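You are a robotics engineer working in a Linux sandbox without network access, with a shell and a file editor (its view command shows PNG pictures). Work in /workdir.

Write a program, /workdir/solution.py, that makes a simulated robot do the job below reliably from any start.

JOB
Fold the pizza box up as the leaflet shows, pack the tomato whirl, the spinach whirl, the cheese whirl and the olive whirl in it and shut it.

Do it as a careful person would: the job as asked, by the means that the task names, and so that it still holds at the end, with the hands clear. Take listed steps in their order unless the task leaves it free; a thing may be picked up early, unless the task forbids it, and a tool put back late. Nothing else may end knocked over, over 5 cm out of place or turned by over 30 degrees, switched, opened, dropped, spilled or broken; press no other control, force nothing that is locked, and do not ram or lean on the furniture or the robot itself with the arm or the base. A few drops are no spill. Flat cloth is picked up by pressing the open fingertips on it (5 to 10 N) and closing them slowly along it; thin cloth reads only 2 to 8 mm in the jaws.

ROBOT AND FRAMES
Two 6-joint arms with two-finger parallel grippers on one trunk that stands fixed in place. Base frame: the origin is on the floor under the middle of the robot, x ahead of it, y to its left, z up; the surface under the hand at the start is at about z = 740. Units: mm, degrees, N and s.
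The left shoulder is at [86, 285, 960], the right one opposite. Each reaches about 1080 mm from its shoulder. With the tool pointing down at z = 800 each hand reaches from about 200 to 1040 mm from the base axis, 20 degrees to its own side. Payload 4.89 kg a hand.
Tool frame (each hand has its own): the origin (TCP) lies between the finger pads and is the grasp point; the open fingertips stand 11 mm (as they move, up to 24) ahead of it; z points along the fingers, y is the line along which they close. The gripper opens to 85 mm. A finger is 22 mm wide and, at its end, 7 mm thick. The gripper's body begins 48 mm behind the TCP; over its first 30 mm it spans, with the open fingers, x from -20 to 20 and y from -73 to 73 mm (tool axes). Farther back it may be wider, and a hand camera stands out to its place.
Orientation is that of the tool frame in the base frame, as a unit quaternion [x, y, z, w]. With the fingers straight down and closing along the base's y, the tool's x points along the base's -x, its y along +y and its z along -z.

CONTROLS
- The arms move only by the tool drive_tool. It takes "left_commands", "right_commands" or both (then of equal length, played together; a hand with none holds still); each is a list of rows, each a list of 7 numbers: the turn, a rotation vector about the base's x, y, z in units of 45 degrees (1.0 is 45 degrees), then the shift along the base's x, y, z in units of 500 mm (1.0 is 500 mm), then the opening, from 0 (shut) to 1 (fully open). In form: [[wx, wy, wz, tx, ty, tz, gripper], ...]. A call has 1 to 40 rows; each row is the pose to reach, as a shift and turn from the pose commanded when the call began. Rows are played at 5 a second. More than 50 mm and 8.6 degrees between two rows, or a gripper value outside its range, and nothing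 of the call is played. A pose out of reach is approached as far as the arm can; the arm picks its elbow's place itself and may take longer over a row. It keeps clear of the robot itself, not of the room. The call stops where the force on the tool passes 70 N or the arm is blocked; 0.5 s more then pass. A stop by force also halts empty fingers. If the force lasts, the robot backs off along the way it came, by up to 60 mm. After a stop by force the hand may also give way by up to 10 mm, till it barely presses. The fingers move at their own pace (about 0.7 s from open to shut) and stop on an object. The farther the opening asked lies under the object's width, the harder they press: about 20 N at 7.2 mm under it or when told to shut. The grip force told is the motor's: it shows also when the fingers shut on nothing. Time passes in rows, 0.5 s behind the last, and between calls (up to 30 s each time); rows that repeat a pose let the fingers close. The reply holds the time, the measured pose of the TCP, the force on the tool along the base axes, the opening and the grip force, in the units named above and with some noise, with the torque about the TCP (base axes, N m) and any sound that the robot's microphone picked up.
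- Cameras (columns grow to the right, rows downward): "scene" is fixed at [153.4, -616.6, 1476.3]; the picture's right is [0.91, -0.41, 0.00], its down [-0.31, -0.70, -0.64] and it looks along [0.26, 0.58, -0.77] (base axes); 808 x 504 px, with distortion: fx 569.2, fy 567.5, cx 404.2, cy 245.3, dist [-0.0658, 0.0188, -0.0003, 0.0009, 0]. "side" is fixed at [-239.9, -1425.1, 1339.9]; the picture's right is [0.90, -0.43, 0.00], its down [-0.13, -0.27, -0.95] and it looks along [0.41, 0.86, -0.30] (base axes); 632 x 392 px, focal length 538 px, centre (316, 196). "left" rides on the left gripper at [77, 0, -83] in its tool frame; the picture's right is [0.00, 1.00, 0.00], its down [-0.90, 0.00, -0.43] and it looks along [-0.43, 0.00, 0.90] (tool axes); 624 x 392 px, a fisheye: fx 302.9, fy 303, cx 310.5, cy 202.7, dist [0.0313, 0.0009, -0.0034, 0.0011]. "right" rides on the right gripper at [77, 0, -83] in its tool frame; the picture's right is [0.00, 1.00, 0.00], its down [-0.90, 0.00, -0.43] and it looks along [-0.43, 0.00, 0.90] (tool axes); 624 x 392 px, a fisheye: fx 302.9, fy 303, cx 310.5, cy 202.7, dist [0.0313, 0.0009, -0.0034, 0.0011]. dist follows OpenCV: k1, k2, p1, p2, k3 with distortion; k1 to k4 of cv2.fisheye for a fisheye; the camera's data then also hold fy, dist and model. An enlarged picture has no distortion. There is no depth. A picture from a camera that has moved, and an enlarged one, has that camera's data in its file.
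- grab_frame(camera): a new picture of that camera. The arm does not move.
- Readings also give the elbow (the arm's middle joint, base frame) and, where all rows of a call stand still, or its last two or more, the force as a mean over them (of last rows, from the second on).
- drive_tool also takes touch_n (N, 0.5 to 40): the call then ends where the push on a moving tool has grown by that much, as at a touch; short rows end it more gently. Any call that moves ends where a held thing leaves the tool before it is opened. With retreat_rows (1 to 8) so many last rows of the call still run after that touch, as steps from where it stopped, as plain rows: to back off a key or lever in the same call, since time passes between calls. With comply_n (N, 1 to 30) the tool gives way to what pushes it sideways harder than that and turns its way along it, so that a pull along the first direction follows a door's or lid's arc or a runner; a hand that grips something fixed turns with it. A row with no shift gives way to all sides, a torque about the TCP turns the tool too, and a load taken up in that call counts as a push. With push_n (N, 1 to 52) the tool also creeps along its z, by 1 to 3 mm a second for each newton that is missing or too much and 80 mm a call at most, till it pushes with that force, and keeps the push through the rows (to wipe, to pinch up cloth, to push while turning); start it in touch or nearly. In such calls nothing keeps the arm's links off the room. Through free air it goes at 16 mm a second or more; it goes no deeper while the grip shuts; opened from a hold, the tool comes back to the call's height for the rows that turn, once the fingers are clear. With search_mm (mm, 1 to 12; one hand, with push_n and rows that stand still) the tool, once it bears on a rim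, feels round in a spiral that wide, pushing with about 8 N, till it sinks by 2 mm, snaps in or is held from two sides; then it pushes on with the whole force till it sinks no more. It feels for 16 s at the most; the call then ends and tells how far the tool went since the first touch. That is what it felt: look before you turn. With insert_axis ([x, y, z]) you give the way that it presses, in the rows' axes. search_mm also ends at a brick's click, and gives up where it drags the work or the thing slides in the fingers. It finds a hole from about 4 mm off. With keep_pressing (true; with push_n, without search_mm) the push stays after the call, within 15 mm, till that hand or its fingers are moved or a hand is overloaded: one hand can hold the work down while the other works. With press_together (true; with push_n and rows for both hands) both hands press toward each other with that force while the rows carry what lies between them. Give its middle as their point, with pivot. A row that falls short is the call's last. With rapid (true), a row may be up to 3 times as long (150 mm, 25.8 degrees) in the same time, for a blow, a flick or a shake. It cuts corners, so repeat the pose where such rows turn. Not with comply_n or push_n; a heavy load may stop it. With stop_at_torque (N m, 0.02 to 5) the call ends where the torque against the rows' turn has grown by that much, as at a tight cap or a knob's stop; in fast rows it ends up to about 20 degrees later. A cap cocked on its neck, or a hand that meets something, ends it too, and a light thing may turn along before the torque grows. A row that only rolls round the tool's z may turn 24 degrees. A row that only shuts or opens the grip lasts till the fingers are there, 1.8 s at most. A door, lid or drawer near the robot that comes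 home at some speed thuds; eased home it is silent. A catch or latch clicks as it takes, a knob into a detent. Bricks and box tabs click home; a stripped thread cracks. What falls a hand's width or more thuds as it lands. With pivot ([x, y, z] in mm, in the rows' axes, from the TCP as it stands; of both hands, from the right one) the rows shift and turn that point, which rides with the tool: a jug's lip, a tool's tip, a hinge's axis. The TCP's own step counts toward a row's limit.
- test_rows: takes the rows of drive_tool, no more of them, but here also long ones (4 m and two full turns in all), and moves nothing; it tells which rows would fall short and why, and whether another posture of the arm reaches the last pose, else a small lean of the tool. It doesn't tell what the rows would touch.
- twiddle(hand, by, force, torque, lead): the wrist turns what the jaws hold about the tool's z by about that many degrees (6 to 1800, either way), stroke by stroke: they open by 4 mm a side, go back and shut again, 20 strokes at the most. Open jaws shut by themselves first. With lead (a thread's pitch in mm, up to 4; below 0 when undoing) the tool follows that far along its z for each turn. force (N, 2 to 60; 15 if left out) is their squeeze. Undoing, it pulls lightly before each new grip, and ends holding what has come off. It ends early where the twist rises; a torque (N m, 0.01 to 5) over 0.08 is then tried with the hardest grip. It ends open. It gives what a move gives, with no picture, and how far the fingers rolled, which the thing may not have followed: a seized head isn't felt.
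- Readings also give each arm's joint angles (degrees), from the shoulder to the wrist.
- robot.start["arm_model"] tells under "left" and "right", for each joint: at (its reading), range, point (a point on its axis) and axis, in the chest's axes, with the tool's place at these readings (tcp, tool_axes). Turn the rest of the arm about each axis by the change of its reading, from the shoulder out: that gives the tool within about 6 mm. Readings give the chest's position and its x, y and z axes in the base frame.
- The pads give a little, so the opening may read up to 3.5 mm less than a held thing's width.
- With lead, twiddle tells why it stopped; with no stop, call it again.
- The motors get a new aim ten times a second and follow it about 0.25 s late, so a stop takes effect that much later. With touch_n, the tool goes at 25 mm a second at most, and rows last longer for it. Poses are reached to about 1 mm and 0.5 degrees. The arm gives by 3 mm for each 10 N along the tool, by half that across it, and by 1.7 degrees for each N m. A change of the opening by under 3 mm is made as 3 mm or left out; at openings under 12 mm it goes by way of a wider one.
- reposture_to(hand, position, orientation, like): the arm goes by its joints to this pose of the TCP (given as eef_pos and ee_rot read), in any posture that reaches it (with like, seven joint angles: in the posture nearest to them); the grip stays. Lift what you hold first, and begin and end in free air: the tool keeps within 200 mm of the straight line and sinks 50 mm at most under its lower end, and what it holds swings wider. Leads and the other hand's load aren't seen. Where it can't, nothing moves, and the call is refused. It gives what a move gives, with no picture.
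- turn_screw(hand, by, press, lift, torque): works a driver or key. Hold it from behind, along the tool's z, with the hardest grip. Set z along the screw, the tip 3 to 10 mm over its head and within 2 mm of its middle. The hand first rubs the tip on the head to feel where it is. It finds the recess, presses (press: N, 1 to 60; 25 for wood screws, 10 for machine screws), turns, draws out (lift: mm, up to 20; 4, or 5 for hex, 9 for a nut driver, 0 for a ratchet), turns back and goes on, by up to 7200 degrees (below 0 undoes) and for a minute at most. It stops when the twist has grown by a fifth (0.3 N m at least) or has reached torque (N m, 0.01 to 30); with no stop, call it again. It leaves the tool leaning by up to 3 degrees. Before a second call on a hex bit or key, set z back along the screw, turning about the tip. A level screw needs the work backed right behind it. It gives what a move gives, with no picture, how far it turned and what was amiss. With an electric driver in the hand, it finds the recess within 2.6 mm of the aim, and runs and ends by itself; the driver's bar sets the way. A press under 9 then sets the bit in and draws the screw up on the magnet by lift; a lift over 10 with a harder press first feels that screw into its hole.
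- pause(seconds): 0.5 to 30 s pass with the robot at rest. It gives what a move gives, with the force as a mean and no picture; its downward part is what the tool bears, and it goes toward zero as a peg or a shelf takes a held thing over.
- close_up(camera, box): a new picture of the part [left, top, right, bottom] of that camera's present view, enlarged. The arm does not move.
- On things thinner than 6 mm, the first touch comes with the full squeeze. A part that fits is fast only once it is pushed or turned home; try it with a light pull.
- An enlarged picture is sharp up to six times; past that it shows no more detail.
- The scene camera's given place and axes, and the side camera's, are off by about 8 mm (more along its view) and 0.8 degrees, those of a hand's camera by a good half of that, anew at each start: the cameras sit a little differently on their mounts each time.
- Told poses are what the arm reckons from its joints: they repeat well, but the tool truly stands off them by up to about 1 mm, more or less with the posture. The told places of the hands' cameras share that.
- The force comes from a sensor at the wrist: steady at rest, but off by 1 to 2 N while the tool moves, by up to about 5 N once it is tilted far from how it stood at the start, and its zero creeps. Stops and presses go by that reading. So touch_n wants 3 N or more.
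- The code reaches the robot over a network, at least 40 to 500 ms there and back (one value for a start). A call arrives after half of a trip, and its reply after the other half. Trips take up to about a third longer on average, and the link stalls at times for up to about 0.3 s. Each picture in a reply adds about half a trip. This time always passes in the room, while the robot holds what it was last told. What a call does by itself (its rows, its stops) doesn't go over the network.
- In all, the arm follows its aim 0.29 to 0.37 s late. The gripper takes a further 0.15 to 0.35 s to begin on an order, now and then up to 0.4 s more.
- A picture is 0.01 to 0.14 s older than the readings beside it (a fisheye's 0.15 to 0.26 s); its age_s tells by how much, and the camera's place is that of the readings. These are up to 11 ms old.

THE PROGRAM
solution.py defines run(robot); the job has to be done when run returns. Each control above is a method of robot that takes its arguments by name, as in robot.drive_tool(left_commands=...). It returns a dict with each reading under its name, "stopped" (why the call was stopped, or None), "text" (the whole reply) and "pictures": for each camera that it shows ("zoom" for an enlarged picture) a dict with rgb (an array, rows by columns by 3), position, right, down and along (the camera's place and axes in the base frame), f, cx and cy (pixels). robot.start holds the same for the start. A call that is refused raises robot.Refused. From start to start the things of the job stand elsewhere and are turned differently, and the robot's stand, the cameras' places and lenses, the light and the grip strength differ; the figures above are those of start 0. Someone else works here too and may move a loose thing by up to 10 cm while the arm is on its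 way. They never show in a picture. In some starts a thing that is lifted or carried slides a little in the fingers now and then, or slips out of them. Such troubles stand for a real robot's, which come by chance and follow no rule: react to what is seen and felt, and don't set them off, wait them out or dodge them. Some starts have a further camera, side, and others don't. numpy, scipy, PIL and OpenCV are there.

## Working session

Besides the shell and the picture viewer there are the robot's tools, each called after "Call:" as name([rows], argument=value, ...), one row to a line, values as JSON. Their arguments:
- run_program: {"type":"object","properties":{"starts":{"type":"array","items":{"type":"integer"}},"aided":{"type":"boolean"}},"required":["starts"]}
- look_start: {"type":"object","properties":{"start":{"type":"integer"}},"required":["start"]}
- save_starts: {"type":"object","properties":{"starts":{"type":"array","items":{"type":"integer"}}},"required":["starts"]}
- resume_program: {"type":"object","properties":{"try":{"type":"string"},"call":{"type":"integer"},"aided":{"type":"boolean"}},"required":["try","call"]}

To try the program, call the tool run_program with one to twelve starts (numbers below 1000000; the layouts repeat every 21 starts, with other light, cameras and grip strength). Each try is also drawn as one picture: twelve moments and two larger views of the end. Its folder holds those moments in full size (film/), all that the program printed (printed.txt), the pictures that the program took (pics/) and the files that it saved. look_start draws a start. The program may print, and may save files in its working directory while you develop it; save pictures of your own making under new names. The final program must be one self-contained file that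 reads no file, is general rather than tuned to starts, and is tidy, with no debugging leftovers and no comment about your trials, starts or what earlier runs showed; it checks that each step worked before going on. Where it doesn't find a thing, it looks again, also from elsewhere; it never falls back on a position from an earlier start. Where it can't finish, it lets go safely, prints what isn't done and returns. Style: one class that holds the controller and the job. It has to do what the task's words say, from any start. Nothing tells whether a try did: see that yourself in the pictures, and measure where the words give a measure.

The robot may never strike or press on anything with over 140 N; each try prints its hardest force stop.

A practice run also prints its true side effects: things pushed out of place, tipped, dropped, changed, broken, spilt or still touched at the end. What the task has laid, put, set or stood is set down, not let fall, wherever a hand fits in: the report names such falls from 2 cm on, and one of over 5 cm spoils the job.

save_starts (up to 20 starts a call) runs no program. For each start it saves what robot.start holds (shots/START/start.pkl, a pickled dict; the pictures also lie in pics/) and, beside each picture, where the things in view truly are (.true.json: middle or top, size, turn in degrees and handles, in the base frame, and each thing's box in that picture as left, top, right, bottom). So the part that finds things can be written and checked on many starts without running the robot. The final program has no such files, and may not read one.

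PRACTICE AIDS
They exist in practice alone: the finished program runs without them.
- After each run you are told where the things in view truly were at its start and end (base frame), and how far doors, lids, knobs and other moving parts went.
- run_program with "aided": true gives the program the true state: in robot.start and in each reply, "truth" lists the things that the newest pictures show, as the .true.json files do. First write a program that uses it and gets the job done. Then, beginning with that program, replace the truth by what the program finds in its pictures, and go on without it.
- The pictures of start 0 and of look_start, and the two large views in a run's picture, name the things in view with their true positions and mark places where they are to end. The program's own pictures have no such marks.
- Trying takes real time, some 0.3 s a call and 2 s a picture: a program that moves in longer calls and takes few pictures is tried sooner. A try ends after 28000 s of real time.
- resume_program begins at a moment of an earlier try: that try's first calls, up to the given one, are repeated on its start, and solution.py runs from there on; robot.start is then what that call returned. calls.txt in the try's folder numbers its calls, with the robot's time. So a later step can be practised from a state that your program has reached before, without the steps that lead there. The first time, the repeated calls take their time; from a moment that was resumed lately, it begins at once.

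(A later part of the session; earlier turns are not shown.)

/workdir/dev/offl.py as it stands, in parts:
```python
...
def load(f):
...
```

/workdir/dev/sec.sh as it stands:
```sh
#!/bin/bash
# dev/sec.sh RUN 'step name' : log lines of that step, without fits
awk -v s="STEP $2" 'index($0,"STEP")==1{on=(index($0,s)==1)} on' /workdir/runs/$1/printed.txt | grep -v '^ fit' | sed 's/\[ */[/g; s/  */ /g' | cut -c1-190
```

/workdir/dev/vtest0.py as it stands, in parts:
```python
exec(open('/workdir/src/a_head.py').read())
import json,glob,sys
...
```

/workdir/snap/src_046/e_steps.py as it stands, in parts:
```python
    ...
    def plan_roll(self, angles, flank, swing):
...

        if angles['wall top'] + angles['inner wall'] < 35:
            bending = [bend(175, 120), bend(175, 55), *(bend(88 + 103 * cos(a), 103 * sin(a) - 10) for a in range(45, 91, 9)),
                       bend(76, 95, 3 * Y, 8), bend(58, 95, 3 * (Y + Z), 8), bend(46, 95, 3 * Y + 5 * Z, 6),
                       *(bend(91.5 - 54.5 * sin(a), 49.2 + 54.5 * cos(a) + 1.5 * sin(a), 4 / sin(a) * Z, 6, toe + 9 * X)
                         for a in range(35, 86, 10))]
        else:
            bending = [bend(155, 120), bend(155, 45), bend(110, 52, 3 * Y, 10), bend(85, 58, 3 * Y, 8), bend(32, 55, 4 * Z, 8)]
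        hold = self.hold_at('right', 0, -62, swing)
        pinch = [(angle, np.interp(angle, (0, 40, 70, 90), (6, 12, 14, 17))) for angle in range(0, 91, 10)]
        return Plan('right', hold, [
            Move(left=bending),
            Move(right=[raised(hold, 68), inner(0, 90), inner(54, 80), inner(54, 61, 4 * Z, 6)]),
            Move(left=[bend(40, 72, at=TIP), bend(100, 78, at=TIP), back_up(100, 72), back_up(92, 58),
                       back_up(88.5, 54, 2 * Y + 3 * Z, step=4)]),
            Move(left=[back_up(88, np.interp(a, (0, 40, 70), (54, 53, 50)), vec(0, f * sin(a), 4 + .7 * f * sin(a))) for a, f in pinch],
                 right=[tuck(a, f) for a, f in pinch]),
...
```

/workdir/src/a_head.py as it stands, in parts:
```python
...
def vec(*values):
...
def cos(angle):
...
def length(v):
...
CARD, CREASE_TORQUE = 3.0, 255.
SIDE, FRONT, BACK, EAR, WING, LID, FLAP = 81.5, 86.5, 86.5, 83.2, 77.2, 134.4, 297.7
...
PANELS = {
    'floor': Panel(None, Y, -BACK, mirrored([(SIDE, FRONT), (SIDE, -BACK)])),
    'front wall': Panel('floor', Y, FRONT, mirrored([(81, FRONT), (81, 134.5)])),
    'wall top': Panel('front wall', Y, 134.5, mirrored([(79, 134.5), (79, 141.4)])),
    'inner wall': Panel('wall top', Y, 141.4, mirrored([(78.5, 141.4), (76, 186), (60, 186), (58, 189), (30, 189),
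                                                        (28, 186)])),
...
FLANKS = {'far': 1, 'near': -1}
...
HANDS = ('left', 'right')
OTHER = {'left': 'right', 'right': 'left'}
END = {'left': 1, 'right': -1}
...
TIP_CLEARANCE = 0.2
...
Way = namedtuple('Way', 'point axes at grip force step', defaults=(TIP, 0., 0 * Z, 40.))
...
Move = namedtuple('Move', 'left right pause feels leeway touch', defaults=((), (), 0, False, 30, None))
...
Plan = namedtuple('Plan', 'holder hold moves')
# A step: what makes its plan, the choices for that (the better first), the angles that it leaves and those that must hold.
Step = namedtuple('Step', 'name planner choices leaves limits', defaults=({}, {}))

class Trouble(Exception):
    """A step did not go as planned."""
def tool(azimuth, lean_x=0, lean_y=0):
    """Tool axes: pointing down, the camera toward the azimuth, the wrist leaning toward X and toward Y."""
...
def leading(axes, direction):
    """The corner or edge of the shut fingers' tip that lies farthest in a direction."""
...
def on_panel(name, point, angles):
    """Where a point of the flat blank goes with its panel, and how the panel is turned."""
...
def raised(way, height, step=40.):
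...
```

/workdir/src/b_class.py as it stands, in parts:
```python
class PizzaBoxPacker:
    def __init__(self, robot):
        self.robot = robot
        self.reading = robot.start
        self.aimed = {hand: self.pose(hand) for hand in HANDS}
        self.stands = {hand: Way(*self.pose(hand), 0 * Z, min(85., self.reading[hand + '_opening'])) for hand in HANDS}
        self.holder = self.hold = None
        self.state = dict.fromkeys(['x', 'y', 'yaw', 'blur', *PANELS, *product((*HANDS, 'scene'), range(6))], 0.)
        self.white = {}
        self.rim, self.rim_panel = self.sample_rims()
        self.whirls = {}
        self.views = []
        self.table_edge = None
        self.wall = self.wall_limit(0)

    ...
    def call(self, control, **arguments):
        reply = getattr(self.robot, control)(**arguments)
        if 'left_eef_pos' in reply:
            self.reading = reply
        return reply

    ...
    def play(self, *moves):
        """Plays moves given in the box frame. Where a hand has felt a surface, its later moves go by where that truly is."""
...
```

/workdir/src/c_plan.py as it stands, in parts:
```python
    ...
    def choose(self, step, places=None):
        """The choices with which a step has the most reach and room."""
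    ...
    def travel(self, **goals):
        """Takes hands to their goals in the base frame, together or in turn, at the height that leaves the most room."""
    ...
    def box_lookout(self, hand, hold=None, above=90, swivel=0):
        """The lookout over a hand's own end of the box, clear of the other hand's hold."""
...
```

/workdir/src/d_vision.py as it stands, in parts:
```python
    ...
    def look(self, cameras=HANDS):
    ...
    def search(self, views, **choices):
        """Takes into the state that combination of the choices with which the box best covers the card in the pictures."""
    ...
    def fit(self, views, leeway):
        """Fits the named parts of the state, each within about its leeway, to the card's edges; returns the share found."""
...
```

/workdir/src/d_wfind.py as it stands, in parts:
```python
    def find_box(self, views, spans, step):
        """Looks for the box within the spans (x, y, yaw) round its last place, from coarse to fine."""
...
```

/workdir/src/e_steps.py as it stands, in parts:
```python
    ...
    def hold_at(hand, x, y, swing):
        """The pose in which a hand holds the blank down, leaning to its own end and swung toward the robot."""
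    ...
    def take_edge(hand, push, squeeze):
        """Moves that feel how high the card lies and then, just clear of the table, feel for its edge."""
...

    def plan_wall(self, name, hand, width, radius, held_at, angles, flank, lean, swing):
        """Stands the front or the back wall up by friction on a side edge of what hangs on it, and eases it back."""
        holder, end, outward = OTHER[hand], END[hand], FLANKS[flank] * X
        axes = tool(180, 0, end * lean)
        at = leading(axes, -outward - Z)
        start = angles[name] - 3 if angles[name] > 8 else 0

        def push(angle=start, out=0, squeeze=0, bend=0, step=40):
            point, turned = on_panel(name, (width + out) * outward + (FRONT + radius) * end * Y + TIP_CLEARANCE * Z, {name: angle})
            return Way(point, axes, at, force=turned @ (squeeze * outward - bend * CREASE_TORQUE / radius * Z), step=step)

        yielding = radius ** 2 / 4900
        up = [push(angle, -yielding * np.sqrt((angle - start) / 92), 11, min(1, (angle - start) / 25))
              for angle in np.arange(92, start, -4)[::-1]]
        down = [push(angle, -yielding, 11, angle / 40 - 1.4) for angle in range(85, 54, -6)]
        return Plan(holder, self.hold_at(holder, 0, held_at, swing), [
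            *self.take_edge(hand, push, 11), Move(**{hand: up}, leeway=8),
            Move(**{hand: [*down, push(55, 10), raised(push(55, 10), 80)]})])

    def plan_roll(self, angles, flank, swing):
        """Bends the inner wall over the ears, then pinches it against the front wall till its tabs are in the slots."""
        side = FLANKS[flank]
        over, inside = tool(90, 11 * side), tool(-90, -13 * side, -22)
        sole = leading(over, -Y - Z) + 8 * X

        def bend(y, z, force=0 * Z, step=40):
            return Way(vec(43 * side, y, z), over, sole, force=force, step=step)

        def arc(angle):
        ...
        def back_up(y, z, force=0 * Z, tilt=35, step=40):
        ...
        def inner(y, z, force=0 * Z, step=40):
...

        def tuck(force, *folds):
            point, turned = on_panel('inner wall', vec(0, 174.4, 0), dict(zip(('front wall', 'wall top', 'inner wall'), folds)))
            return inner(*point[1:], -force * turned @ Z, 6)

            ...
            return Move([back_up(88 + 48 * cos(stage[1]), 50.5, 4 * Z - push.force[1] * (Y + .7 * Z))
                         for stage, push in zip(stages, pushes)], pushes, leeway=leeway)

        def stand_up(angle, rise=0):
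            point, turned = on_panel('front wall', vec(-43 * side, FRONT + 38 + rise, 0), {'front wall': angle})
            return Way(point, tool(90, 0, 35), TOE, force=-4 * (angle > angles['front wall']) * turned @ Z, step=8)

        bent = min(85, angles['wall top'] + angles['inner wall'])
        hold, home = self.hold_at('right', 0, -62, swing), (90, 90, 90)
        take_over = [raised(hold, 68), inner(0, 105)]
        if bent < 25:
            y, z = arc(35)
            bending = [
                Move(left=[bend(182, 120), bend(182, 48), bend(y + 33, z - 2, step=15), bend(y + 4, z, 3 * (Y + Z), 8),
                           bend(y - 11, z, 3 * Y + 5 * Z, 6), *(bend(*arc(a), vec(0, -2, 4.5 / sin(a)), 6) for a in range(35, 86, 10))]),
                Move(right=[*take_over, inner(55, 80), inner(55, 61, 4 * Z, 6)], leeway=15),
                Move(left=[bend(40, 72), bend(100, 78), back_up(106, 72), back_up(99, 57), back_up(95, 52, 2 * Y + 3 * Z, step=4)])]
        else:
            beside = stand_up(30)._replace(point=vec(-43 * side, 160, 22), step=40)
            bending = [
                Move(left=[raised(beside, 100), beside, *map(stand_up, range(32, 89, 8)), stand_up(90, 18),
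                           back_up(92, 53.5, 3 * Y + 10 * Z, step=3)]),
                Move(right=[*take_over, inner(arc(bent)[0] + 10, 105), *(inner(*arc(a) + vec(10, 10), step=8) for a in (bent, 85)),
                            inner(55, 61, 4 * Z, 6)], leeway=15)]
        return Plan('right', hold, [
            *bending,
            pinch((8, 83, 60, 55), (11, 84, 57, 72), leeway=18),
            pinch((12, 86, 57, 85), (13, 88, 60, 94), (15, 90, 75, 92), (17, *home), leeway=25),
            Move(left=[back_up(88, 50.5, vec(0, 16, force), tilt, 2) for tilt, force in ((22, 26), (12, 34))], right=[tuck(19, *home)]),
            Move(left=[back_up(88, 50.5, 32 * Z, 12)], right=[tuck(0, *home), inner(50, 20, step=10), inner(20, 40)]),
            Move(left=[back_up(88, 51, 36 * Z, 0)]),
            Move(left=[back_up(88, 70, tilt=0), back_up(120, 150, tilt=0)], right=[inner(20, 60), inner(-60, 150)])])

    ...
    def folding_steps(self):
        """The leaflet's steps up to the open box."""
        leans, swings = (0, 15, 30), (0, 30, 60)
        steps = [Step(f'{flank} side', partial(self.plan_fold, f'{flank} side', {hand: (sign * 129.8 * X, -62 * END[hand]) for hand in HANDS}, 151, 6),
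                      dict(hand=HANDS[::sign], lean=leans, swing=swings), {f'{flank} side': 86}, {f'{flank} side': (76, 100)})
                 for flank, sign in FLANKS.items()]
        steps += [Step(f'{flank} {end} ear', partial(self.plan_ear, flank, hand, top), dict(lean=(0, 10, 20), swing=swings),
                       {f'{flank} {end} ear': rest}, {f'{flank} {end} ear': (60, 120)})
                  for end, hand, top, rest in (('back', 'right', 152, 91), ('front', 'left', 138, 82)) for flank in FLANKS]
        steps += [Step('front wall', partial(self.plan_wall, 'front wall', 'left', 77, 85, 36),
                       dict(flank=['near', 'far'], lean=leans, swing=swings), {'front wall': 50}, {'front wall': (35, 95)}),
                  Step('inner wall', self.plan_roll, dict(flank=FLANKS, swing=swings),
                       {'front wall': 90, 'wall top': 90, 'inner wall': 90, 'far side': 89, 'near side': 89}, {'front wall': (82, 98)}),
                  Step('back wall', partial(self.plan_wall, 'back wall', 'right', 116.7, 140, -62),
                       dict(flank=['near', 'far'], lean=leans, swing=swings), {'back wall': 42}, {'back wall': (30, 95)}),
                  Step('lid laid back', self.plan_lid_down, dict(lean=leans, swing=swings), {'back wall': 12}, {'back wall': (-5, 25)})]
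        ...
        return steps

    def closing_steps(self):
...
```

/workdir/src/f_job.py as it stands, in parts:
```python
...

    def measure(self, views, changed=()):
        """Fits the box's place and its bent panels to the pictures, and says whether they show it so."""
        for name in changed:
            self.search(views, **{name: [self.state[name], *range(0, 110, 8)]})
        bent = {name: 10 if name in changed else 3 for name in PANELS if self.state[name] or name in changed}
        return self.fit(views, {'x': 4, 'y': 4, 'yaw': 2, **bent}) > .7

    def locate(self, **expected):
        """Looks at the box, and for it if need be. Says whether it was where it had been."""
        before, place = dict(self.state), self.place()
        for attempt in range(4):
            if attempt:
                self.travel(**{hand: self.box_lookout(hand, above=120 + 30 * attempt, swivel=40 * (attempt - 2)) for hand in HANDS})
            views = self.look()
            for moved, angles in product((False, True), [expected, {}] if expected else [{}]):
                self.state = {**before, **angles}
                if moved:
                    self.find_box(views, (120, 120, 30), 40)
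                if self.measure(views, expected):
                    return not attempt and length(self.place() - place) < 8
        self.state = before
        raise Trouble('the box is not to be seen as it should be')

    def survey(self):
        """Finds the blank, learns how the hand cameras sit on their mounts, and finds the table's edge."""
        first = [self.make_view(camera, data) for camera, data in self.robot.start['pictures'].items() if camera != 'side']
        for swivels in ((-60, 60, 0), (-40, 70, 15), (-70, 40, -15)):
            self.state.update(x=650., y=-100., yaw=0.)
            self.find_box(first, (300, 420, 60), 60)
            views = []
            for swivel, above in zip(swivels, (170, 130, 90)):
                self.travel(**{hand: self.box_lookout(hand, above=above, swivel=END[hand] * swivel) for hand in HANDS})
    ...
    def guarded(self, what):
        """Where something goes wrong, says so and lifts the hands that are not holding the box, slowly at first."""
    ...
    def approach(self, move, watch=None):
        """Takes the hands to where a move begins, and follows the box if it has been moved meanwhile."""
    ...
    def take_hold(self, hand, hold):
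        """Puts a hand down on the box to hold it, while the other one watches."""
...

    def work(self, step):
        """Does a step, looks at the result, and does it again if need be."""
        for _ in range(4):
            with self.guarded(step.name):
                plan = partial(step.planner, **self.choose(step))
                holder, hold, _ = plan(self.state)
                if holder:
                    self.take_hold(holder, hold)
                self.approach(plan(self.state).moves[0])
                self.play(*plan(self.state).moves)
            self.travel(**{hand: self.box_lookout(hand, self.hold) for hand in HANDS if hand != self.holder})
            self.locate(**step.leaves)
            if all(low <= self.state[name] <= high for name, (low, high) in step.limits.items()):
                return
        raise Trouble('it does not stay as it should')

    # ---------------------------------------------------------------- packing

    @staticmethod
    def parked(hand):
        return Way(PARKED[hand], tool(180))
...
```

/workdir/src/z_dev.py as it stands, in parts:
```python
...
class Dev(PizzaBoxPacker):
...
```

View /workdir/m_leaf.png

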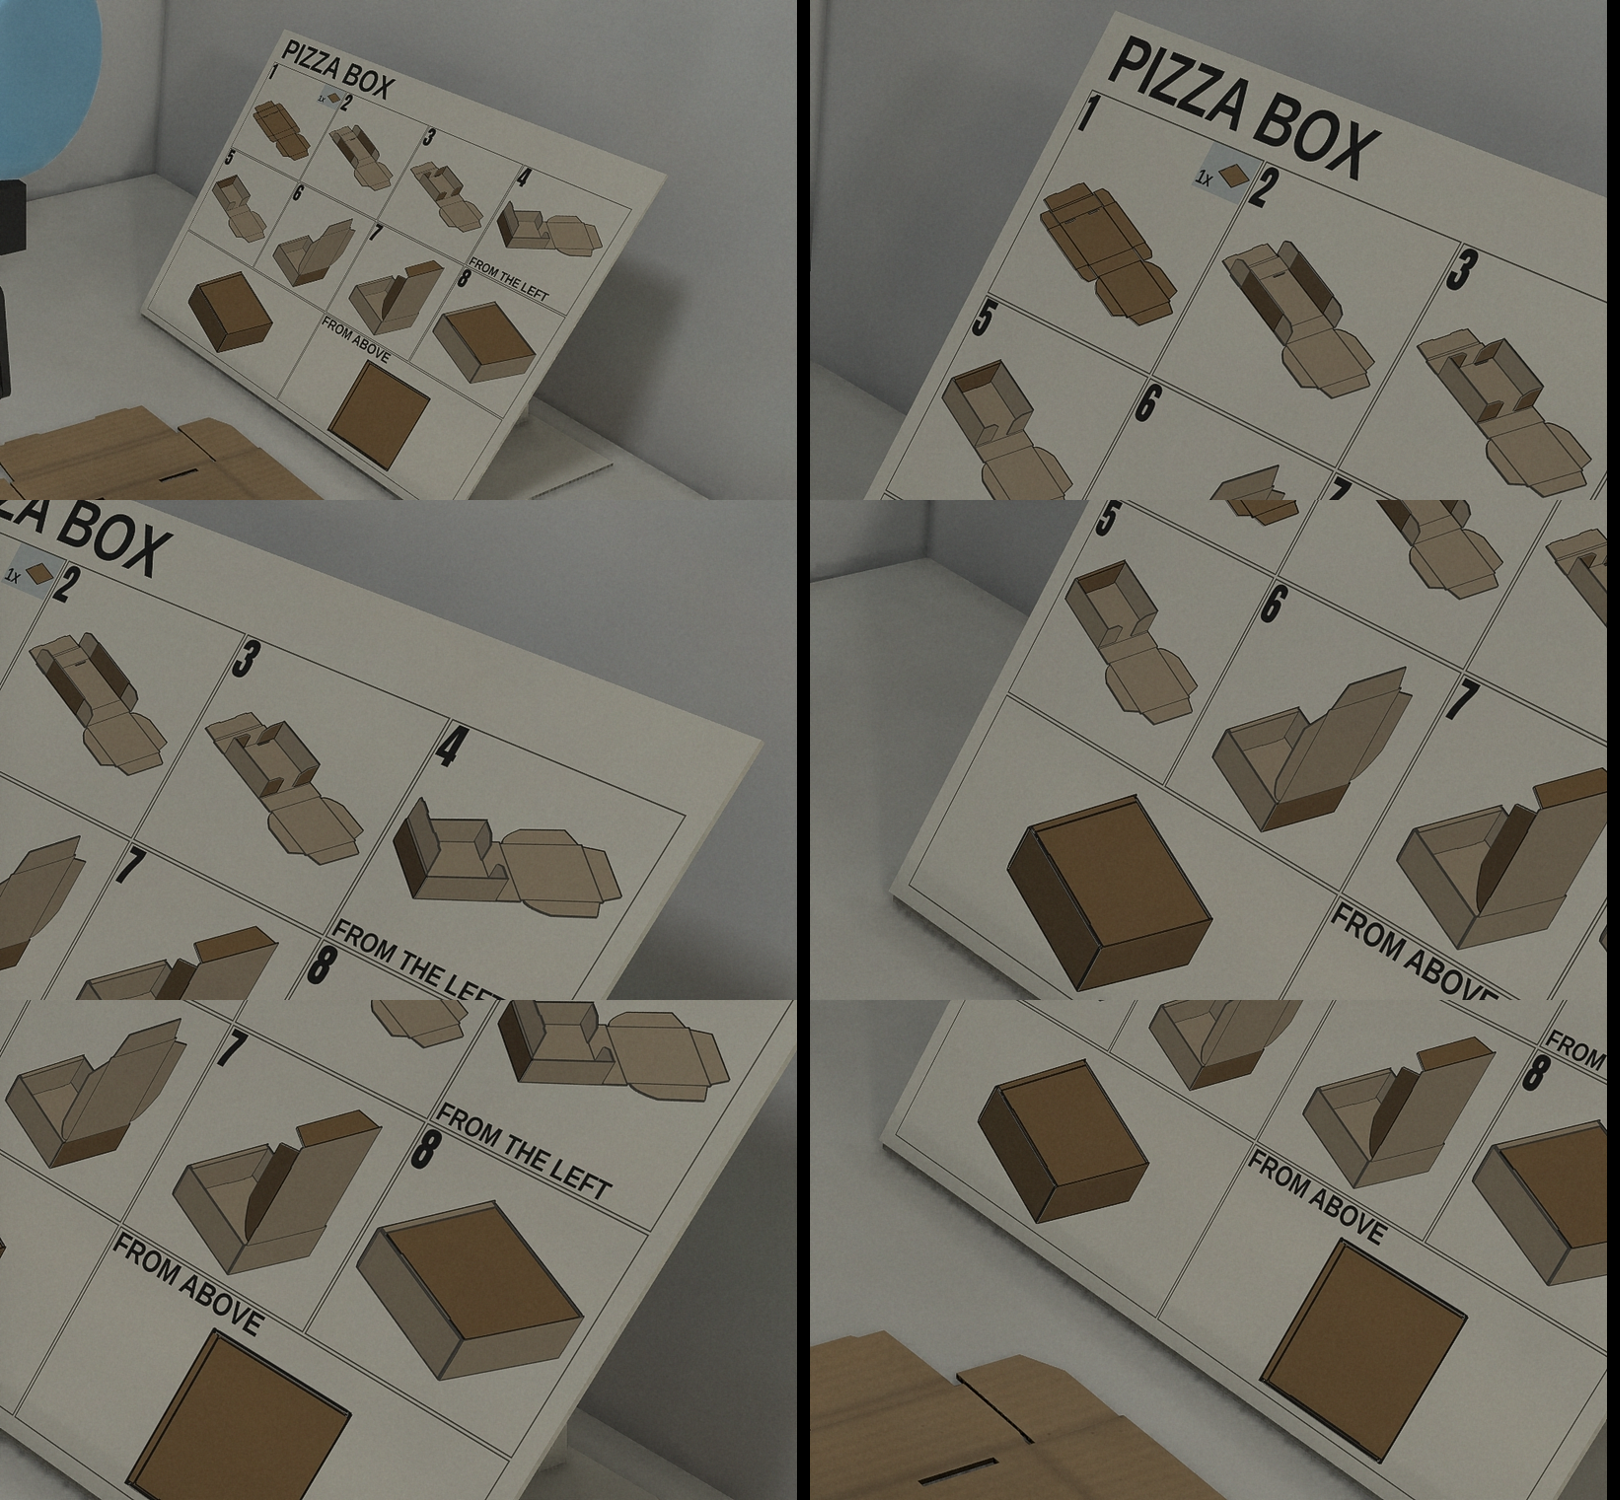

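View /workdir/runs/051_start0/film.png

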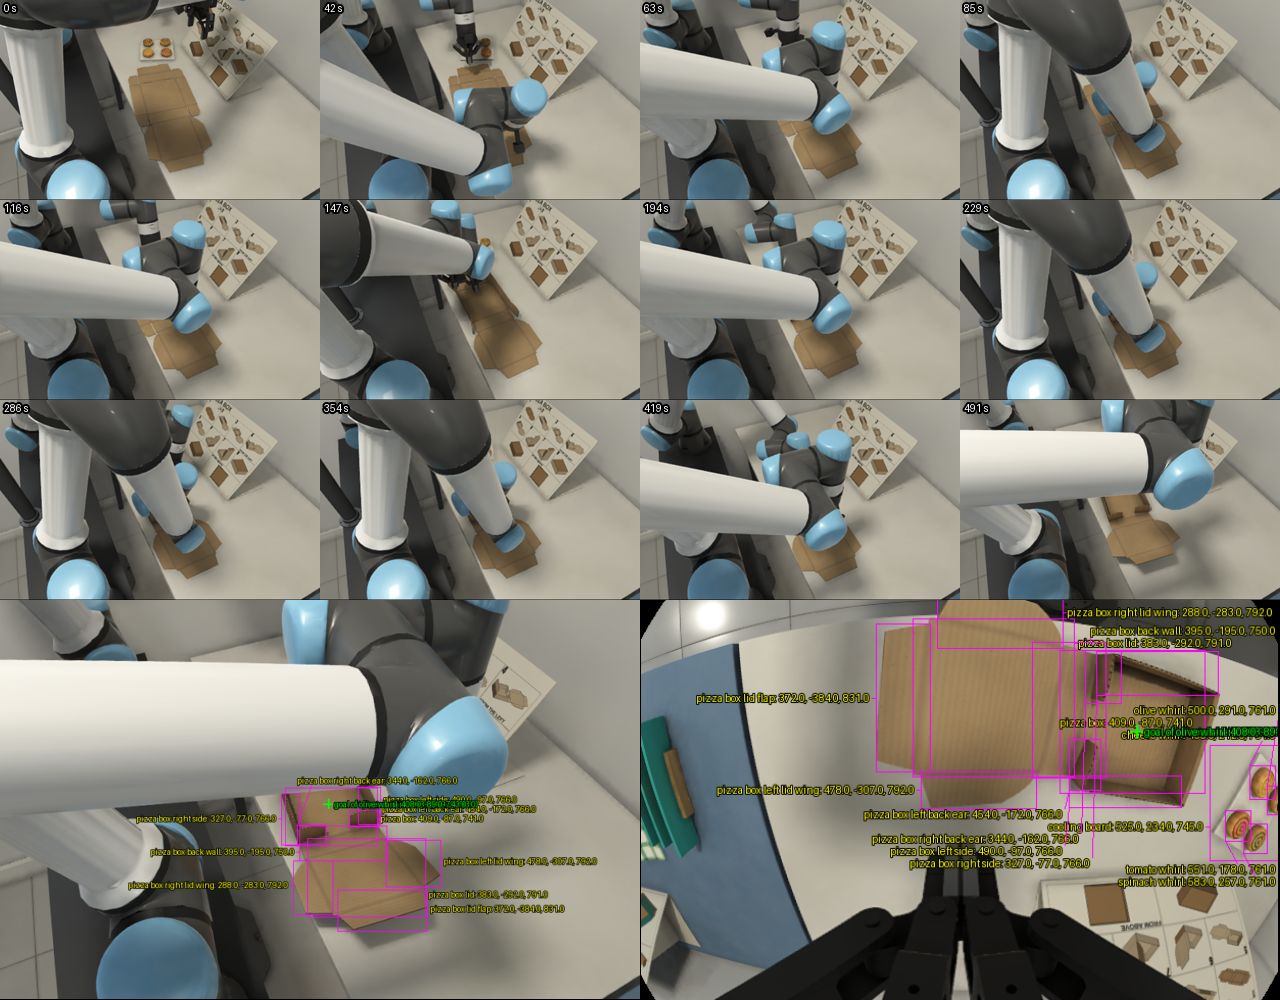

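```bash
cd /workdir
cat > res.sh <<'E'
#!/bin/bash
# ./res.sh extra.py RUN:CALL ... : dev build that starts from the noted state of that call; extra.py defines go_on(job)
cd /workdir
extra=$1; shift
python3 - "$@" > /tmp/state.py <<'PY'
import pickle, sys, base64
picked = []
for arg in sys.argv[1:]:
    run, call = arg.split(':'); call = int(call)
    notes = pickle.load(open(f'runs/{run}/notes.pkl', 'rb'))
    assert call in notes, (run, sorted(notes))
    picked.append({**notes[call], 'call': call})
print(f'''
NOTE = {base64.b64encode(pickle.dumps(picked))!r}
def run(robot):
    import pickle, base64
    def off(n):
        s = robot.start
        if 'right_eef_pos' in s: return sum(length(vec(*s[h + '_eef_pos']) - n['reading'][h + '_eef_pos']) for h in HANDS)
        (h, d), = s['pictures'].items()
        return length(vec(*d['position']) - n['reading'][h + '_eef_pos'] - Rotation.from_quat(n['reading'][h + '_ee_rot']).apply([77, 0, -83]))
    n = min(pickle.loads(base64.b64decode(NOTE)), key=off)
    class Shim:
        Refused = robot.Refused
        start = {{**n['reading'], 'time_s': 0}}
        def __getattr__(self, k): return getattr(robot, k)
    job = Dev(Shim()); job.calls = n['call']
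    job.state.update(n['state']); job.white, job.whirls, job.table_edge, job.aimed, job.wall = n['white'], n['whirls'], n['edge'], n['aimed'], n['wall']
    job.stands = {{h: Way(*w) for h, w in n['stands'].items()}}; job.holder, job.hold = n['holder'], n['hold'] and Way(*n['hold'])
    job.truth = list(n['truth'].values()); job.seen_truth = {{}}
    job.steps = {{s.name: s for s in job.folding_steps() + job.closing_steps()}}
    try:
        go_on(job)
    except Trouble as trouble:
        print('GAVE UP', trouble)
''')
PY
./build.sh dev $extra /tmp/state.py
E
python3 - <<'E'
p='/workdir/src/e_steps.py'; s=open(p).read()
# --- roll
old=s[s.index("        def tuck(force, *folds):"):s.index("        def stand_up(")]
new='''        def tuck(push, lift, radius, *folds):
            angles = dict(zip(('front wall', 'wall top', 'inner wall'), folds))
            point, turned = on_panel('inner wall', (PANELS['inner wall'].crease + radius) * Y, angles)
            return inner(*point[1:], turned @ (lift * Y - push * Z), 6)

        def pinch(*stages, leeway):
            pushes = [tuck(*stage) for stage in stages]
            return Move([back_up(88 + 48 * cos(stage[3]), 50.5, 6 * Z - push.force[1] * (Y + .7 * Z))
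                         for stage, push in zip(stages, pushes)], pushes, leeway=leeway)

'''
s=s.replace(old,new)
s=s.replace("back_up(92, 53.5, 3 * Y + 10 * Z, step=3)]),","back_up(90, 50.5, 4 * Y + 16 * Z, 28, 3)]),")
old=s[s.index("            pinch((8, 83, 60, 55)"):s.index("            Move(left=[back_up(88, 51, 36 * Z, 0)]),")]
new='''            pinch((6, 0, 33, 84, 76, 38), (7, 0, 36, 85, 76, 52), (8, 0, 39, 88, 76, 66), leeway=18),
            pinch((11, 4, 38, 89, 74, 81), (15, 7, 33, 90, 68, 99), (22, 10, 28, 90, 66, 114), leeway=25),
            Move(left=[back_up(88, 50.5, vec(0, 22, force), tilt, 2) for tilt, force in ((22, 28), (12, 36))],
                 right=[tuck(24, lift, 28, 90, top, 180 - top) for lift, top in ((5, 72), (0, 82))]),
            Move(left=[back_up(88, 50.5, 32 * Z, 12)], right=[tuck(0, 0, 28, 90, 90, 90), inner(50, 24, step=10), inner(20, 40)]),
'''
s=s.replace(old,new).replace("hold, home = self.hold_at('right', 0, -62, swing), (90, 90, 90)","hold = self.hold_at('right', 0, -62, swing)")
s=s.replace('''"""Bends the inner wall over the ears, then pinches it against the front wall till its tabs are in the slots."""''','''"""Bends the inner wall over the ears, pinches it home, lifting so that its tabs clear the floor, and presses them in."""''')
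s=s.replace("'far side': 89, 'near side': 89}, {'front wall': (82, 98)}),","'far side': 89, 'near side': 89}, {'front wall': (82, 98)}, 'click'),")
s=s.replace("{f'{flank} side': 86}, {f'{flank} side': (76, 100)})","{f'{flank} side': 86, f'{flank} front ear': -13, f'{flank} back ear': -13}, {f'{flank} side': (76, 100)})")
# --- walls
old=s[s.index("    def plan_wall("):s.index("    def plan_roll(")]
new='''    def plan_wall(self, name, hand, width, radius, top, held_at, angles, flank, lean, swing):
        """Stands the front or the back wall up by friction on a side edge of what hangs on it, and eases it back."""
        holder, end, side = OTHER[hand], END[hand], FLANKS[flank]
        outward, splay = side * X, 0 if name == 'front wall' else 17 + 8 * side
        start = angles[name] - 3 if angles[name] > 8 else 0

        def push(angle=start, out=0, squeeze=0, bend=0, step=40):
            point, turned = on_panel(name, (width + out) * outward + (FRONT + radius) * end * Y + TIP_CLEARANCE * Z, {name: angle})
            axes = tool(180, side * np.interp(angle, (30, 75), (0, splay)), end * lean)
            return Way(point, axes, leading(axes, -outward - Z),
                       force=turned @ (squeeze * outward - bend * CREASE_TORQUE / radius * Z), step=step)

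        yielding = radius ** 2 / 4900
        up = [push(angle, -yielding * np.sqrt((angle - start) / top), 11, min(1, (angle - start) / 25))
              for angle in np.arange(top, start, -4)[::-1]]
        down = [push(angle, -yielding, 11, angle / 40 - 1.4) for angle in range(top - 7, 54, -6)]
        return Plan(holder, self.hold_at(holder, 0, held_at, swing), [
            *self.take_edge(hand, push, 11), Move(**{hand: up}, leeway=8),
            Move(**{hand: [*down, push(55, 10), raised(push(55, 10), 80)]})])

'''
s=s.replace(old,new)
s=s.replace("'front wall', 'left', 77, 85, 36)","'front wall', 'left', 77, 85, 92, 36)").replace("'back wall', 'right', 116.7, 140, -62)","'back wall', 'right', 116.7, 112, 97, -62)")
s=s.replace("{'back wall': 42}, {'back wall': (30, 95)})","{'back wall': 32}, {'back wall': (17, 95)})")
open(p,'w').write(s)

p='/workdir/src/a_head.py'; s=open(p).read()
s=s.replace("""the angles that it leaves and those that must hold.
Step = namedtuple('Step', 'name planner choices leaves limits', defaults=({}, {}))""","""the angles that it leaves, those that must hold
# and the sound that it must make.
Step = namedtuple('Step', 'name planner choices leaves limits sound', defaults=({}, {}, ''))""")
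open(p,'w').write(s)

p='/workdir/src/b_class.py'; s=open(p).read()
s=s.replace("""        if 'left_eef_pos' in reply:
""","""        self.heard += ''.join(line for line in reply['text'].splitlines() if line.startswith('heard'))
        if 'left_eef_pos' in reply:
""").replace("        self.reading = robot.start\n","        self.reading, self.heard = robot.start, ''\n")
open(p,'w').write(s)

p='/workdir/src/f_job.py'; s=open(p).read()
old=s[s.index("    def measure("):s.index("    def survey(")]
new='''    def measure(self, views, changed=()):
        """Fits the box's place and its bent panels to the pictures; returns the share of its outline that they show so."""
        for name in changed:
            self.search(views, **{name: [self.state[name], *range(0, 110, 8)]})
        bent = {name: 10 if name in changed else 3 for name in PANELS if self.state[name] or name in changed}
        return self.fit(views, {'x': 4, 'y': 4, 'yaw': 2, **bent})

    def locate(self, *guesses):
        """Looks at the box, and for it if need be, with guesses at what has been folded. Says whether it was where it had been."""
        before, place, stood = dict(self.state), self.place(), dict(self.stands)
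        for attempt in range(4):
            if attempt:
                self.travel(**{hand: self.box_lookout(hand, self.hold, 120 + 30 * attempt, 40 * (attempt - 2))
                               for hand in HANDS if hand != self.holder or attempt == 3})
            views, fits = self.look(), []
            for moved, angles in product((False, True), guesses or [{}]):
                self.state = {**before, **angles}
                if moved:
                    self.find_box(views, (120, 120, 30), 40)
                fits.append((self.measure(views, angles) - .04 * len(fits), self.state))
                if fits[-1][0] > .8:
                    break
            support, self.state = max(fits, key=lambda fit: fit[0])
            if support > .62:
                if 0 < attempt < 3:
                    self.travel(**{hand: stood[hand] for hand in HANDS if hand != self.holder})
                return attempt < 3 and length(self.place() - place) < 8
            self.state = before
        raise Trouble('the box is not to be seen as it should be')

'''
s=s.replace(old,new)
old=s[s.index("    def work("):s.index("    # ---------------------------------------------------------------- packing")]
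new='''    def work(self, step):
        """Does a step, looks at the result, and does it again if need be."""
        self.heard = ''
        for _ in range(4):
            guesses = [{name: self.state[name] for name in step.leaves}, step.leaves]
            with self.guarded(step.name):
                plan = partial(step.planner, **self.choose(step))
                holder, hold, _ = plan(self.state)
                if holder:
                    self.take_hold(holder, hold)
                self.approach(plan(self.state).moves[0])
                self.play(*plan(self.state).moves)
                guesses.reverse()
            self.travel(**{hand: self.box_lookout(hand, self.hold) for hand in HANDS if hand != self.holder})
            self.locate(*guesses)
            if step.sound in self.heard and all(low <= self.state[name] <= high for name, (low, high) in step.limits.items()):
                return
        raise Trouble('it does not stay as it should')

'''
s=s.replace(old,new)
open(p,'w').write(s)
E
grep -h -B1 -A1 "heard" runs/051_start0/calls.txt | head -5
cat > dev/k8.py <<'E'
def go_on(job):
    for name in ('inner wall', 'back wall', 'lid laid back', 'far wing', 'near wing', 'flap', 'lid'):
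        job.work(job.steps[name])
E
./res.sh dev/k8.py 051_start18:122 051_start0:120
```

```text
1304 solution.py
```

Call:
resume_program(try="051_start18", call=122, aided=true)

```text
start 18: the program ran to its end; ended at 540 s after 118 calls; force stops 0; side effects: pizza box is still touched; picture: runs/052_start18/film.png
truly, at the start (base frame, mm): pizza box middle [809.0, 62.0, 741.0], turned 166.0 degrees; tomato whirl middle [979.0, 296.0, 761.0], turned -96.0 degrees; pizza box inside top [809.0, 60.0, 743.0], turned 166.0 degrees; spinach whirl middle [988.0, 382.0, 761.0], turned -26.0 degrees; cheese whirl middle [889.0, 306.0, 761.0], turned 44.0 degrees; olive whirl middle [899.0, 392.0, 761.0], turned 114.0 degrees; pizza box right back ear middle [681.0, -21.0, 741.0], turned to 0.0 degrees (shut 90.0, open 0.0); pizza box right lid wing middle [665.0, -129.0, 741.0], turned to 0.0 degrees (shut 90.0, open 0.0); pizza box right side middle [707.0, 86.0, 741.0], turned to 0.0 degrees (shut 90.0, open 0.0); pizza box back wall middle [784.0, -46.0, 741.0], turned to -0.0 degrees (shut 90.0, open 0.0); pizza box lid middle [759.0, -149.0, 741.0], turned to 0.0 degrees (shut 90.0, open 0.0); pizza box lid flap middle [735.0, -247.0, 741.0], turned to 0.0 degrees (shut 90.0, open 0.0); pizza box right front ear middle [733.0, 196.0, 741.0], turned to -0.0 degrees (shut 90.0, open 0.0); pizza box left lid wing middle [851.0, -174.0, 741.0], turned to 0.0 degrees (shut 90.0, open 0.0); pizza box left back ear middle [886.0, -70.0, 741.0], turned to 0.0 degrees (shut 90.0, open 0.0); pizza box front wall middle [835.0, 169.0, 741.0], turned to -0.0 degrees (shut 90.0, open 0.0)
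truly, at the end (base frame, mm): pizza box middle [725.0, 63.0, 741.0], turned 178.0 degrees; tomato whirl middle [979.0, 296.0, 761.0], turned -96.0 degrees; pizza box inside top [725.0, 61.0, 743.0], turned 178.0 degrees; spinach whirl middle [988.0, 382.0, 761.0], turned -26.0 degrees; cheese whirl middle [889.0, 306.0, 761.0], turned 44.0 degrees; olive whirl middle [899.0, 392.0, 761.0], turned 114.0 degrees; pizza box lid flap middle [716.0, -148.0, 911.0], turned to 91.6 degrees (shut 90.0, open 0.0); pizza box left front ear middle [780.0, 144.0, 766.0], turned to 89.6 degrees (shut 90.0, open 0.0); pizza box inner wall middle [728.0, 142.0, 766.0], turned to 88.8 degrees (shut 90.0, open 0.0); pizza box front wall middle [728.0, 149.0, 766.0], turned to 89.4 degrees (shut 90.0, open 0.0); pizza box wall top middle [728.0, 146.0, 789.0], turned to 90.3 degrees (shut 90.0, open 0.0); pizza box left side middle [806.0, 59.0, 766.0], turned to 89.2 degrees (shut 90.0, open 0.0); pizza box lid middle [718.0, -112.0, 836.0], turned to 10.1 degrees (shut 90.0, open 0.0); pizza box right front ear middle [675.0, 148.0, 766.0], turned to 89.6 degrees (shut 90.0, open 0.0); pizza box right lid wing middle [630.0, -99.0, 848.0], turned to 53.4 degrees (shut 90.0, open 0.0); pizza box right side middle [643.0, 66.0, 766.0], turned to 89.2 degrees (shut 90.0, open 0.0)
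truly, parts that move: pizza box right back ear turns from 90 (shut) to 0 (open) degrees: 0 at the start, -28.7 to 163.9 on the way, 95.6 at the end; pizza box right lid wing turns from 90 (shut) to 0 (open) degrees: 0 at the start, -0.8 to 102.1 on the way, 53.4 at the end; pizza box right side turns from 90 (shut) to 0 (open) degrees: 0 at the start, 0 to 147 on the way, 89.2 at the end; pizza box back wall turns from 90 (shut) to 0 (open) degrees: -0 at the start, -0.8 to 88.5 on the way, 5.1 at the end; pizza box lid turns from 90 (shut) to 0 (open) degrees: 0 at the start, -2.9 to 17.9 on the way, 10.1 at the end; pizza box lid flap turns from 90 (shut) to 0 (open) degrees: 0 at the start, 0 to 156.2 on the way, 91.6 at the end; pizza box right front ear turns from 90 (shut) to 0 (open) degrees: -0 at the start, -28.7 to 146.7 on the way, 89.6 at the end; pizza box left lid wing turns from 90 (shut) to 0 (open) degrees: 0 at the start, 0 to 99.5 on the way, 43.4 at the end
 nfe=85/? nbe=91/96 nw=0/12 t442
STEP near wing #198 hand=right lean=0 swing=0 t442
  #200 r [ 0.1 -0.5 -0.4] [-2.2  0.2  4.2]  [ 0.4  0.7 -0.4]
  #201 r [-4.8 -0.   1.6] [-35.8  -1.    7.7]  [ 0.4  0.7 -0.4]
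near wing: the right hand does not feel what it should
 fit#205 0.94 [725.6  61.6  -2.4] err [ 0.3  0.5 -0.2] fw=90/? wt=91/? iw=90/89 bw=5/5 fs=92/89 ffe=86/? fbe=93/95 fw=46/43 ns=89/89 nfe=85/? nbe=91/96 nw=12/11 t457
STEP near wing #205 hand=right lean=0 swing=0 t457
  #207 r [ 1.5 -0.3  0.3] [-18.2   1.4   1.9]  [ 0.3  0.5 -0.2]
  #209 r [1.6 0.1 1. ] [-4.   0.8  1.3] nw=102 [ 0.6  0.5 -0.3]
  #210 r [ 0.7 -0.1 -0.6] [-0.4  0.2 -0.8] nw=47 [ 0.6  0.5 -0.3]
 fit#213 0.94 [725.5  61.7  -2.4] err [ 0.5  0.6 -0.3] fw=90/? wt=91/? iw=90/89 bw=5/5 fs=92/89 ffe=86/? fbe=93/95 fw=46/43 ns=89/89 nfe=85/? nbe=91/96 nw=48/47 t476
STEP flap #213 hand=right lean=0 swing=0 t476
  #215 r [ 0.2 -0.5 -0.3] [-1.   0.9  4.7]  [ 0.5  0.6 -0.3]
  #216 r [0.5 0.6 0.4] [ -0.8 -17.6  -0.1]  [ 0.5  0.6 -0.3]
  #218 r [ 0.   0.4 -1.9] [0.3 0.1 1.6] fla=156 [ 0.5  0.6 -0.3]
  #219 r [ 0.4 -0.7 -0.3] [-0.4  0.3 -1.2] fla=92 [ 0.5  0.6 -0.3]
 fit#222 0.94 [725.9  62.   -2.5] err [ 0.9  0.9 -0.4] fw=90/? wt=91/? iw=90/89 bw=5/5 fla=80/92 fs=92/89 ffe=86/? fbe=93/95 fw=46/43 ns=89/89 nfe=85/? nbe=91/96 nw=49/47 t501
STEP lid #222 flank=near swing=0 t501
 fit#225 0.96 [724.4  63.4  -2.3] err [ 0.2  1.2 -0.3] fw=91/89 wt=91/90 iw=90/89 bw=5/? fla=91/? fs=91/89 ffe=86/90 fbe=93/95 fw=47/? ns=90/89 nfe=85/90 nbe=91/? nw=48/47 t506
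  #226 l [-0.4 -0.3 -0.1] [-0.2 -0.7  1.9]  [ 0.2  1.2 -0.3]
  #227 l [-0.5 -0.4 -0.1] [-0.2 -0.6  1.8] nbe=96 [ 0.2  1.2 -0.3]
  #228 l [-1.5  0.5 -0.1] [-2.6 -2.3 49.3]  [ 0.2  1.2 -0.3]
 fit#230 0.97 [724.2  62.9  -2.3] err [-0.   0.7 -0.3] fw=90/89 wt=91/90 iw=90/89 bw=5/? fla=92/? fs=91/89 ffe=86/90 fbe=93/95 fw=47/? ns=90/89 nfe=84/90 nbe=91/96 nw=48/? t512
  #232 r [0.6 0.  0.4] [-0.9  0.4 -1.6] o44.7 g0.0 fla=92 [-0.2  0.7 -0.1]
  #233 r [ 0.7  0.2 -0. ] [-1.5  0.1 -2. ] o2.9 g22.3 nbe=96 nw=60 [-0.5  0.7 -0.1]
  #235 r [-0.2 -1.7  1.1] [-0.9 -2.6  1.4] o2.9 g22.0 fla=92 nw=74 [-0.   0.1  0.3]
  #236 r [-0.2  1.3 -0.5] [-0.9  4.4 -2.7] o3.1 g21.9 lid=18 ns=89 nw=60 [-0.1  0.2  0.2]
  #237 r [-0.2 -0.3 -0.3] [-1.7  0.7 -0.7] o44.7 g0.1 fbe=95 nw=53 [-0.4  0.2  0.1]
 fit#240 0.94 [725.1  64.4  -2.3] err [0.5 1.8 0.1] fw=92/89 wt=91/90 iw=90/89 bw=39/? lid=11/10 fla=92/92 fs=91/89 ffe=86/90 fbe=93/? fw=47/? ns=90/89 nfe=84/90 nbe=91/? nw=52/53 t540
```

Call:
resume_program(try="051_start0", call=120, aided=true)

```text
start 0: the program ran to its end; ended at 521 s after 127 calls; force stops 0; side effects: pizza box is still touched; picture: runs/053_start0/film.png
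truly, at the start (base frame, mm): pizza box middle [422.0, -52.0, 741.0], turned 170.0 degrees; tomato whirl middle [551.0, 178.0, 761.0], turned -112.0 degrees; pizza box inside top [422.0, -54.0, 743.0], turned 170.0 degrees; spinach whirl middle [583.0, 257.0, 761.0], turned -42.0 degrees; cheese whirl middle [468.0, 212.0, 761.0], turned 28.0 degrees; olive whirl middle [500.0, 291.0, 761.0], turned 98.0 degrees; cooling board middle [525.0, 234.0, 745.0], turned -112.0 degrees; box leaflet middle [753.0, 12.0, 873.0], turned -91.0 degrees; pizza box left side middle [526.0, -71.0, 741.0], turned to 0.0 degrees (shut 90.0, open 0.0); pizza box left front ear middle [546.0, 39.0, 741.0], turned to -0.0 degrees (shut 90.0, open 0.0); pizza box left back ear middle [506.0, -180.0, 741.0], turned to 0.0 degrees (shut 90.0, open 0.0); pizza box front wall middle [442.0, 57.0, 741.0], turned to -0.0 degrees (shut 90.0, open 0.0); pizza box wall top middle [447.0, 84.0, 741.0], turned to -0.0 degrees (shut 90.0, open 0.0); pizza box inner wall middle [452.0, 110.0, 741.0], turned to 0.0 degrees (shut 90.0, open 0.0); pizza box back wall middle [402.0, -161.0, 741.0], turned to -0.0 degrees (shut 90.0, open 0.0); pizza box right side middle [318.0, -33.0, 741.0], turned to 0.0 degrees (shut 90.0, open 0.0)
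truly, at the end (base frame, mm): pizza box middle [405.0, -78.0, 741.0], turned 177.0 degrees; tomato whirl middle [551.0, 178.0, 761.0], turned -112.0 degrees; pizza box inside top [405.0, -80.0, 743.0], turned 177.0 degrees; spinach whirl middle [583.0, 257.0, 761.0], turned -42.0 degrees; cheese whirl middle [468.0, 212.0, 761.0], turned 28.0 degrees; olive whirl middle [500.0, 291.0, 761.0], turned 98.0 degrees; pizza box lid flap middle [395.0, -290.0, 910.0], turned to 90.1 degrees (shut 90.0, open 0.0); pizza box right front ear middle [357.0, 8.0, 766.0], turned to 89.6 degrees (shut 90.0, open 0.0); pizza box inner wall middle [409.0, 2.0, 766.0], turned to 88.9 degrees (shut 90.0, open 0.0); pizza box front wall middle [410.0, 9.0, 766.0], turned to 89.4 degrees (shut 90.0, open 0.0); pizza box wall top middle [409.0, 5.0, 789.0], turned to 90.3 degrees (shut 90.0, open 0.0); pizza box right side middle [324.0, -74.0, 766.0], turned to 89.2 degrees (shut 90.0, open 0.0); pizza box lid middle [397.0, -253.0, 835.0], turned to 10.3 degrees (shut 90.0, open 0.0); pizza box left front ear middle [462.0, 3.0, 766.0], turned to 89.6 degrees (shut 90.0, open 0.0); pizza box right lid wing middle [307.0, -241.0, 846.0], turned to 44.2 degrees (shut 90.0, open 0.0); pizza box left side middle [487.0, -82.0, 766.0], turned to 89.2 degrees (shut 90.0, open 0.0)
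truly, parts that move: pizza box left side turns from 90 (shut) to 0 (open) degrees: 0 at the start, 0 to 146.6 on the way, 89.2 at the end; pizza box left front ear turns from 90 (shut) to 0 (open) degrees: -0 at the start, -27.9 to 147.3 on the way, 89.6 at the end; pizza box left back ear turns from 90 (shut) to 0 (open) degrees: 0 at the start, -27.9 to 171.1 on the way, 100.3 at the end; pizza box front wall turns from 90 (shut) to 0 (open) degrees: -0 at the start, -0.1 to 90.6 on the way, 89.4 at the end; pizza box wall top turns from 90 (shut) to 0 (open) degrees: -0 at the start, -0 to 96.5 on the way, 90.3 at the end; pizza box inner wall turns from 90 (shut) to 0 (open) degrees: 0 at the start, -0.1 to 110 on the way, 88.9 at the end; pizza box back wall turns from 90 (shut) to 0 (open) degrees: -0 at the start, -0.7 to 88.7 on the way, 5.4 at the end; pizza box right side turns from 90 (shut) to 0 (open) degrees: 0 at the start, 0 to 148.4 on the way, 89.2 at the end
[-1.2 -0.5  0.1]
  #208 l [1.3 0.  1.3] [-2.8  0.7  2.1] nw=101 [-1.8 -0.5  0.2]
  #209 l [0.3 0.4 0.3] [0.4 0.1 0.2] nw=44 [-1.8 -0.5  0.2]
 fit#212 0.90 [404.  -79.4  -2.7] err [-1.  -0.4 -0. ] fw=88/89 wt=103/90 iw=86/89 bw=5/5 fs=88/? ffe=84/90 fbe=91/? fw=41/43 ns=91/? nfe=81/90 nbe=89/? nw=43/44 t447
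STEP flap #212 hand=right lean=0 swing=0 t447
 fit#215 0.94 [406.3 -79.3  -3. ] err [ 1.1 -0.7 -0.4] fw=88/? wt=103/90 iw=86/? bw=6/6 fs=88/89 ffe=84/? fbe=92/100 fw=43/43 ns=91/89 nfe=81/? nbe=89/93 nw=45/44 t452
  #216 l [0.1 0.1 1.1] [ 0.  -0.2  0.2]  [ 1.1 -0.7 -0.4]
  #217 l [-0.   0.2  0.6] [0.1 0.6 1.1] iw=89 [ 1.1 -0.7 -0.4]
  #218 l [-1.4  1.   1. ] [-2.5  0.3 52.2]  [ 1.3 -0.4 -0.2]
 fit#220 0.92 [406.2 -78.8  -3. ] err [ 1.1  0.1 -0.2] fw=88/? wt=103/? iw=86/89 bw=6/5 fs=88/89 ffe=84/? fbe=92/100 fw=47/43 ns=91/89 nfe=81/? nbe=89/93 nw=46/44 t458
  #222 r [-0.9 -0.1 -0.3] [ 0.1 -0.1  2.8]  [ 1.1  0.1 -0.2]
  #223 r [-0.4  0.8  0.6] [ -0.3 -17.2   0.3]  [ 0.9  0.1 -0.2]
  #225 r [-0.9  0.3 -0.3] [ 1.7 -1.8  1.9] fla=154 [ 0.9  0.1 -0.2]
  #226 r [ 0.1  0.2 -0.2] [0.8 0.1 0.2] fla=90 [ 0.9  0.1 -0.2]
 fit#229 0.94 [406.3 -78.7  -3.1] err [ 0.9  0.2 -0.3] fw=88/? wt=103/? iw=86/89 bw=5/5 fla=88/90 fs=88/89 ffe=84/? fbe=92/100 fw=49/43 ns=88/89 nfe=81/? nbe=89/93 nw=46/44 t484
STEP lid #229 flank=far swing=0 t484
 fit#232 0.96 [404.9 -78.2  -2.9] err [-0.4 -0.1 -0.2] fw=89/89 wt=103/90 iw=86/89 bw=6/? fla=91/? fs=89/89 ffe=84/90 fbe=91/? fw=48/? ns=90/89 nfe=80/90 nbe=89/93 nw=46/44 t488
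  #233 l [-0.2  0.2  0.1] [-0.9 -0.   1.4]  [-0.4 -0.1 -0.2]
  #234 l [ 0.  -0.   0.5] [-0.6  0.4  1.1] fbe=100 [-0.4 -0.1 -0.2]
  #235 l [-1.1  0.4  1. ] [-2.3 -1.7 52. ]  [-0.4 -0.1 -0.2]
 fit#237 0.95 [405.7 -78.3  -3. ] err [ 0.4 -0.2 -0.3] fw=90/89 wt=103/90 iw=86/89 bw=5/? fla=92/? fs=87/89 ffe=83/90 fbe=91/100 fw=48/? ns=90/89 nfe=80/90 nbe=89/93 nw=45/? t494
  #239 r [ 0.4 -0.5 -0.4] [-0.3 -0.9  1.4] o45.5 g0.1 fla=90 [ 0.4 -0.2 -0.3]
  #240 r [ 0.1 -0.6  0.7] [ 0.9 -1.1  1.1] o3.2 g15.1 fw=60 [ 0.4 -0.2 -0.3]
  #242 r [ 0.1 -0.4  1.7] [-1.6 -1.9  4.5] o3.2 g14.9 lid=1 fbe=100 fw=74 [ 0.1 -0.7 -0.6]
  #243 r [-0.1  0.1 -0.8] [-1.5  2.9 -1.9] o3.2 g15.4 lid=13 fs=89 fw=60 [ 0.3 -0.2 -0.1]
  #244 r [-0.1 -0.2 -0.1] [-1.  -0.4  0.6] o44.8 g0.1 fw=52 nbe=93 [ 0.3 -0.2 -0.1]
 fit#247 0.95 [405.9 -79.5  -3. ] err [ 0.5 -1.4 -0.1] fw=89/89 wt=103/90 iw=86/89 bw=40/? lid=11/10 fla=91/90 fs=86/89 ffe=82/90 fbe=91/? fw=48/? ns=90/89 nfe=80/90 nbe=89/? nw=44/44 t521
```

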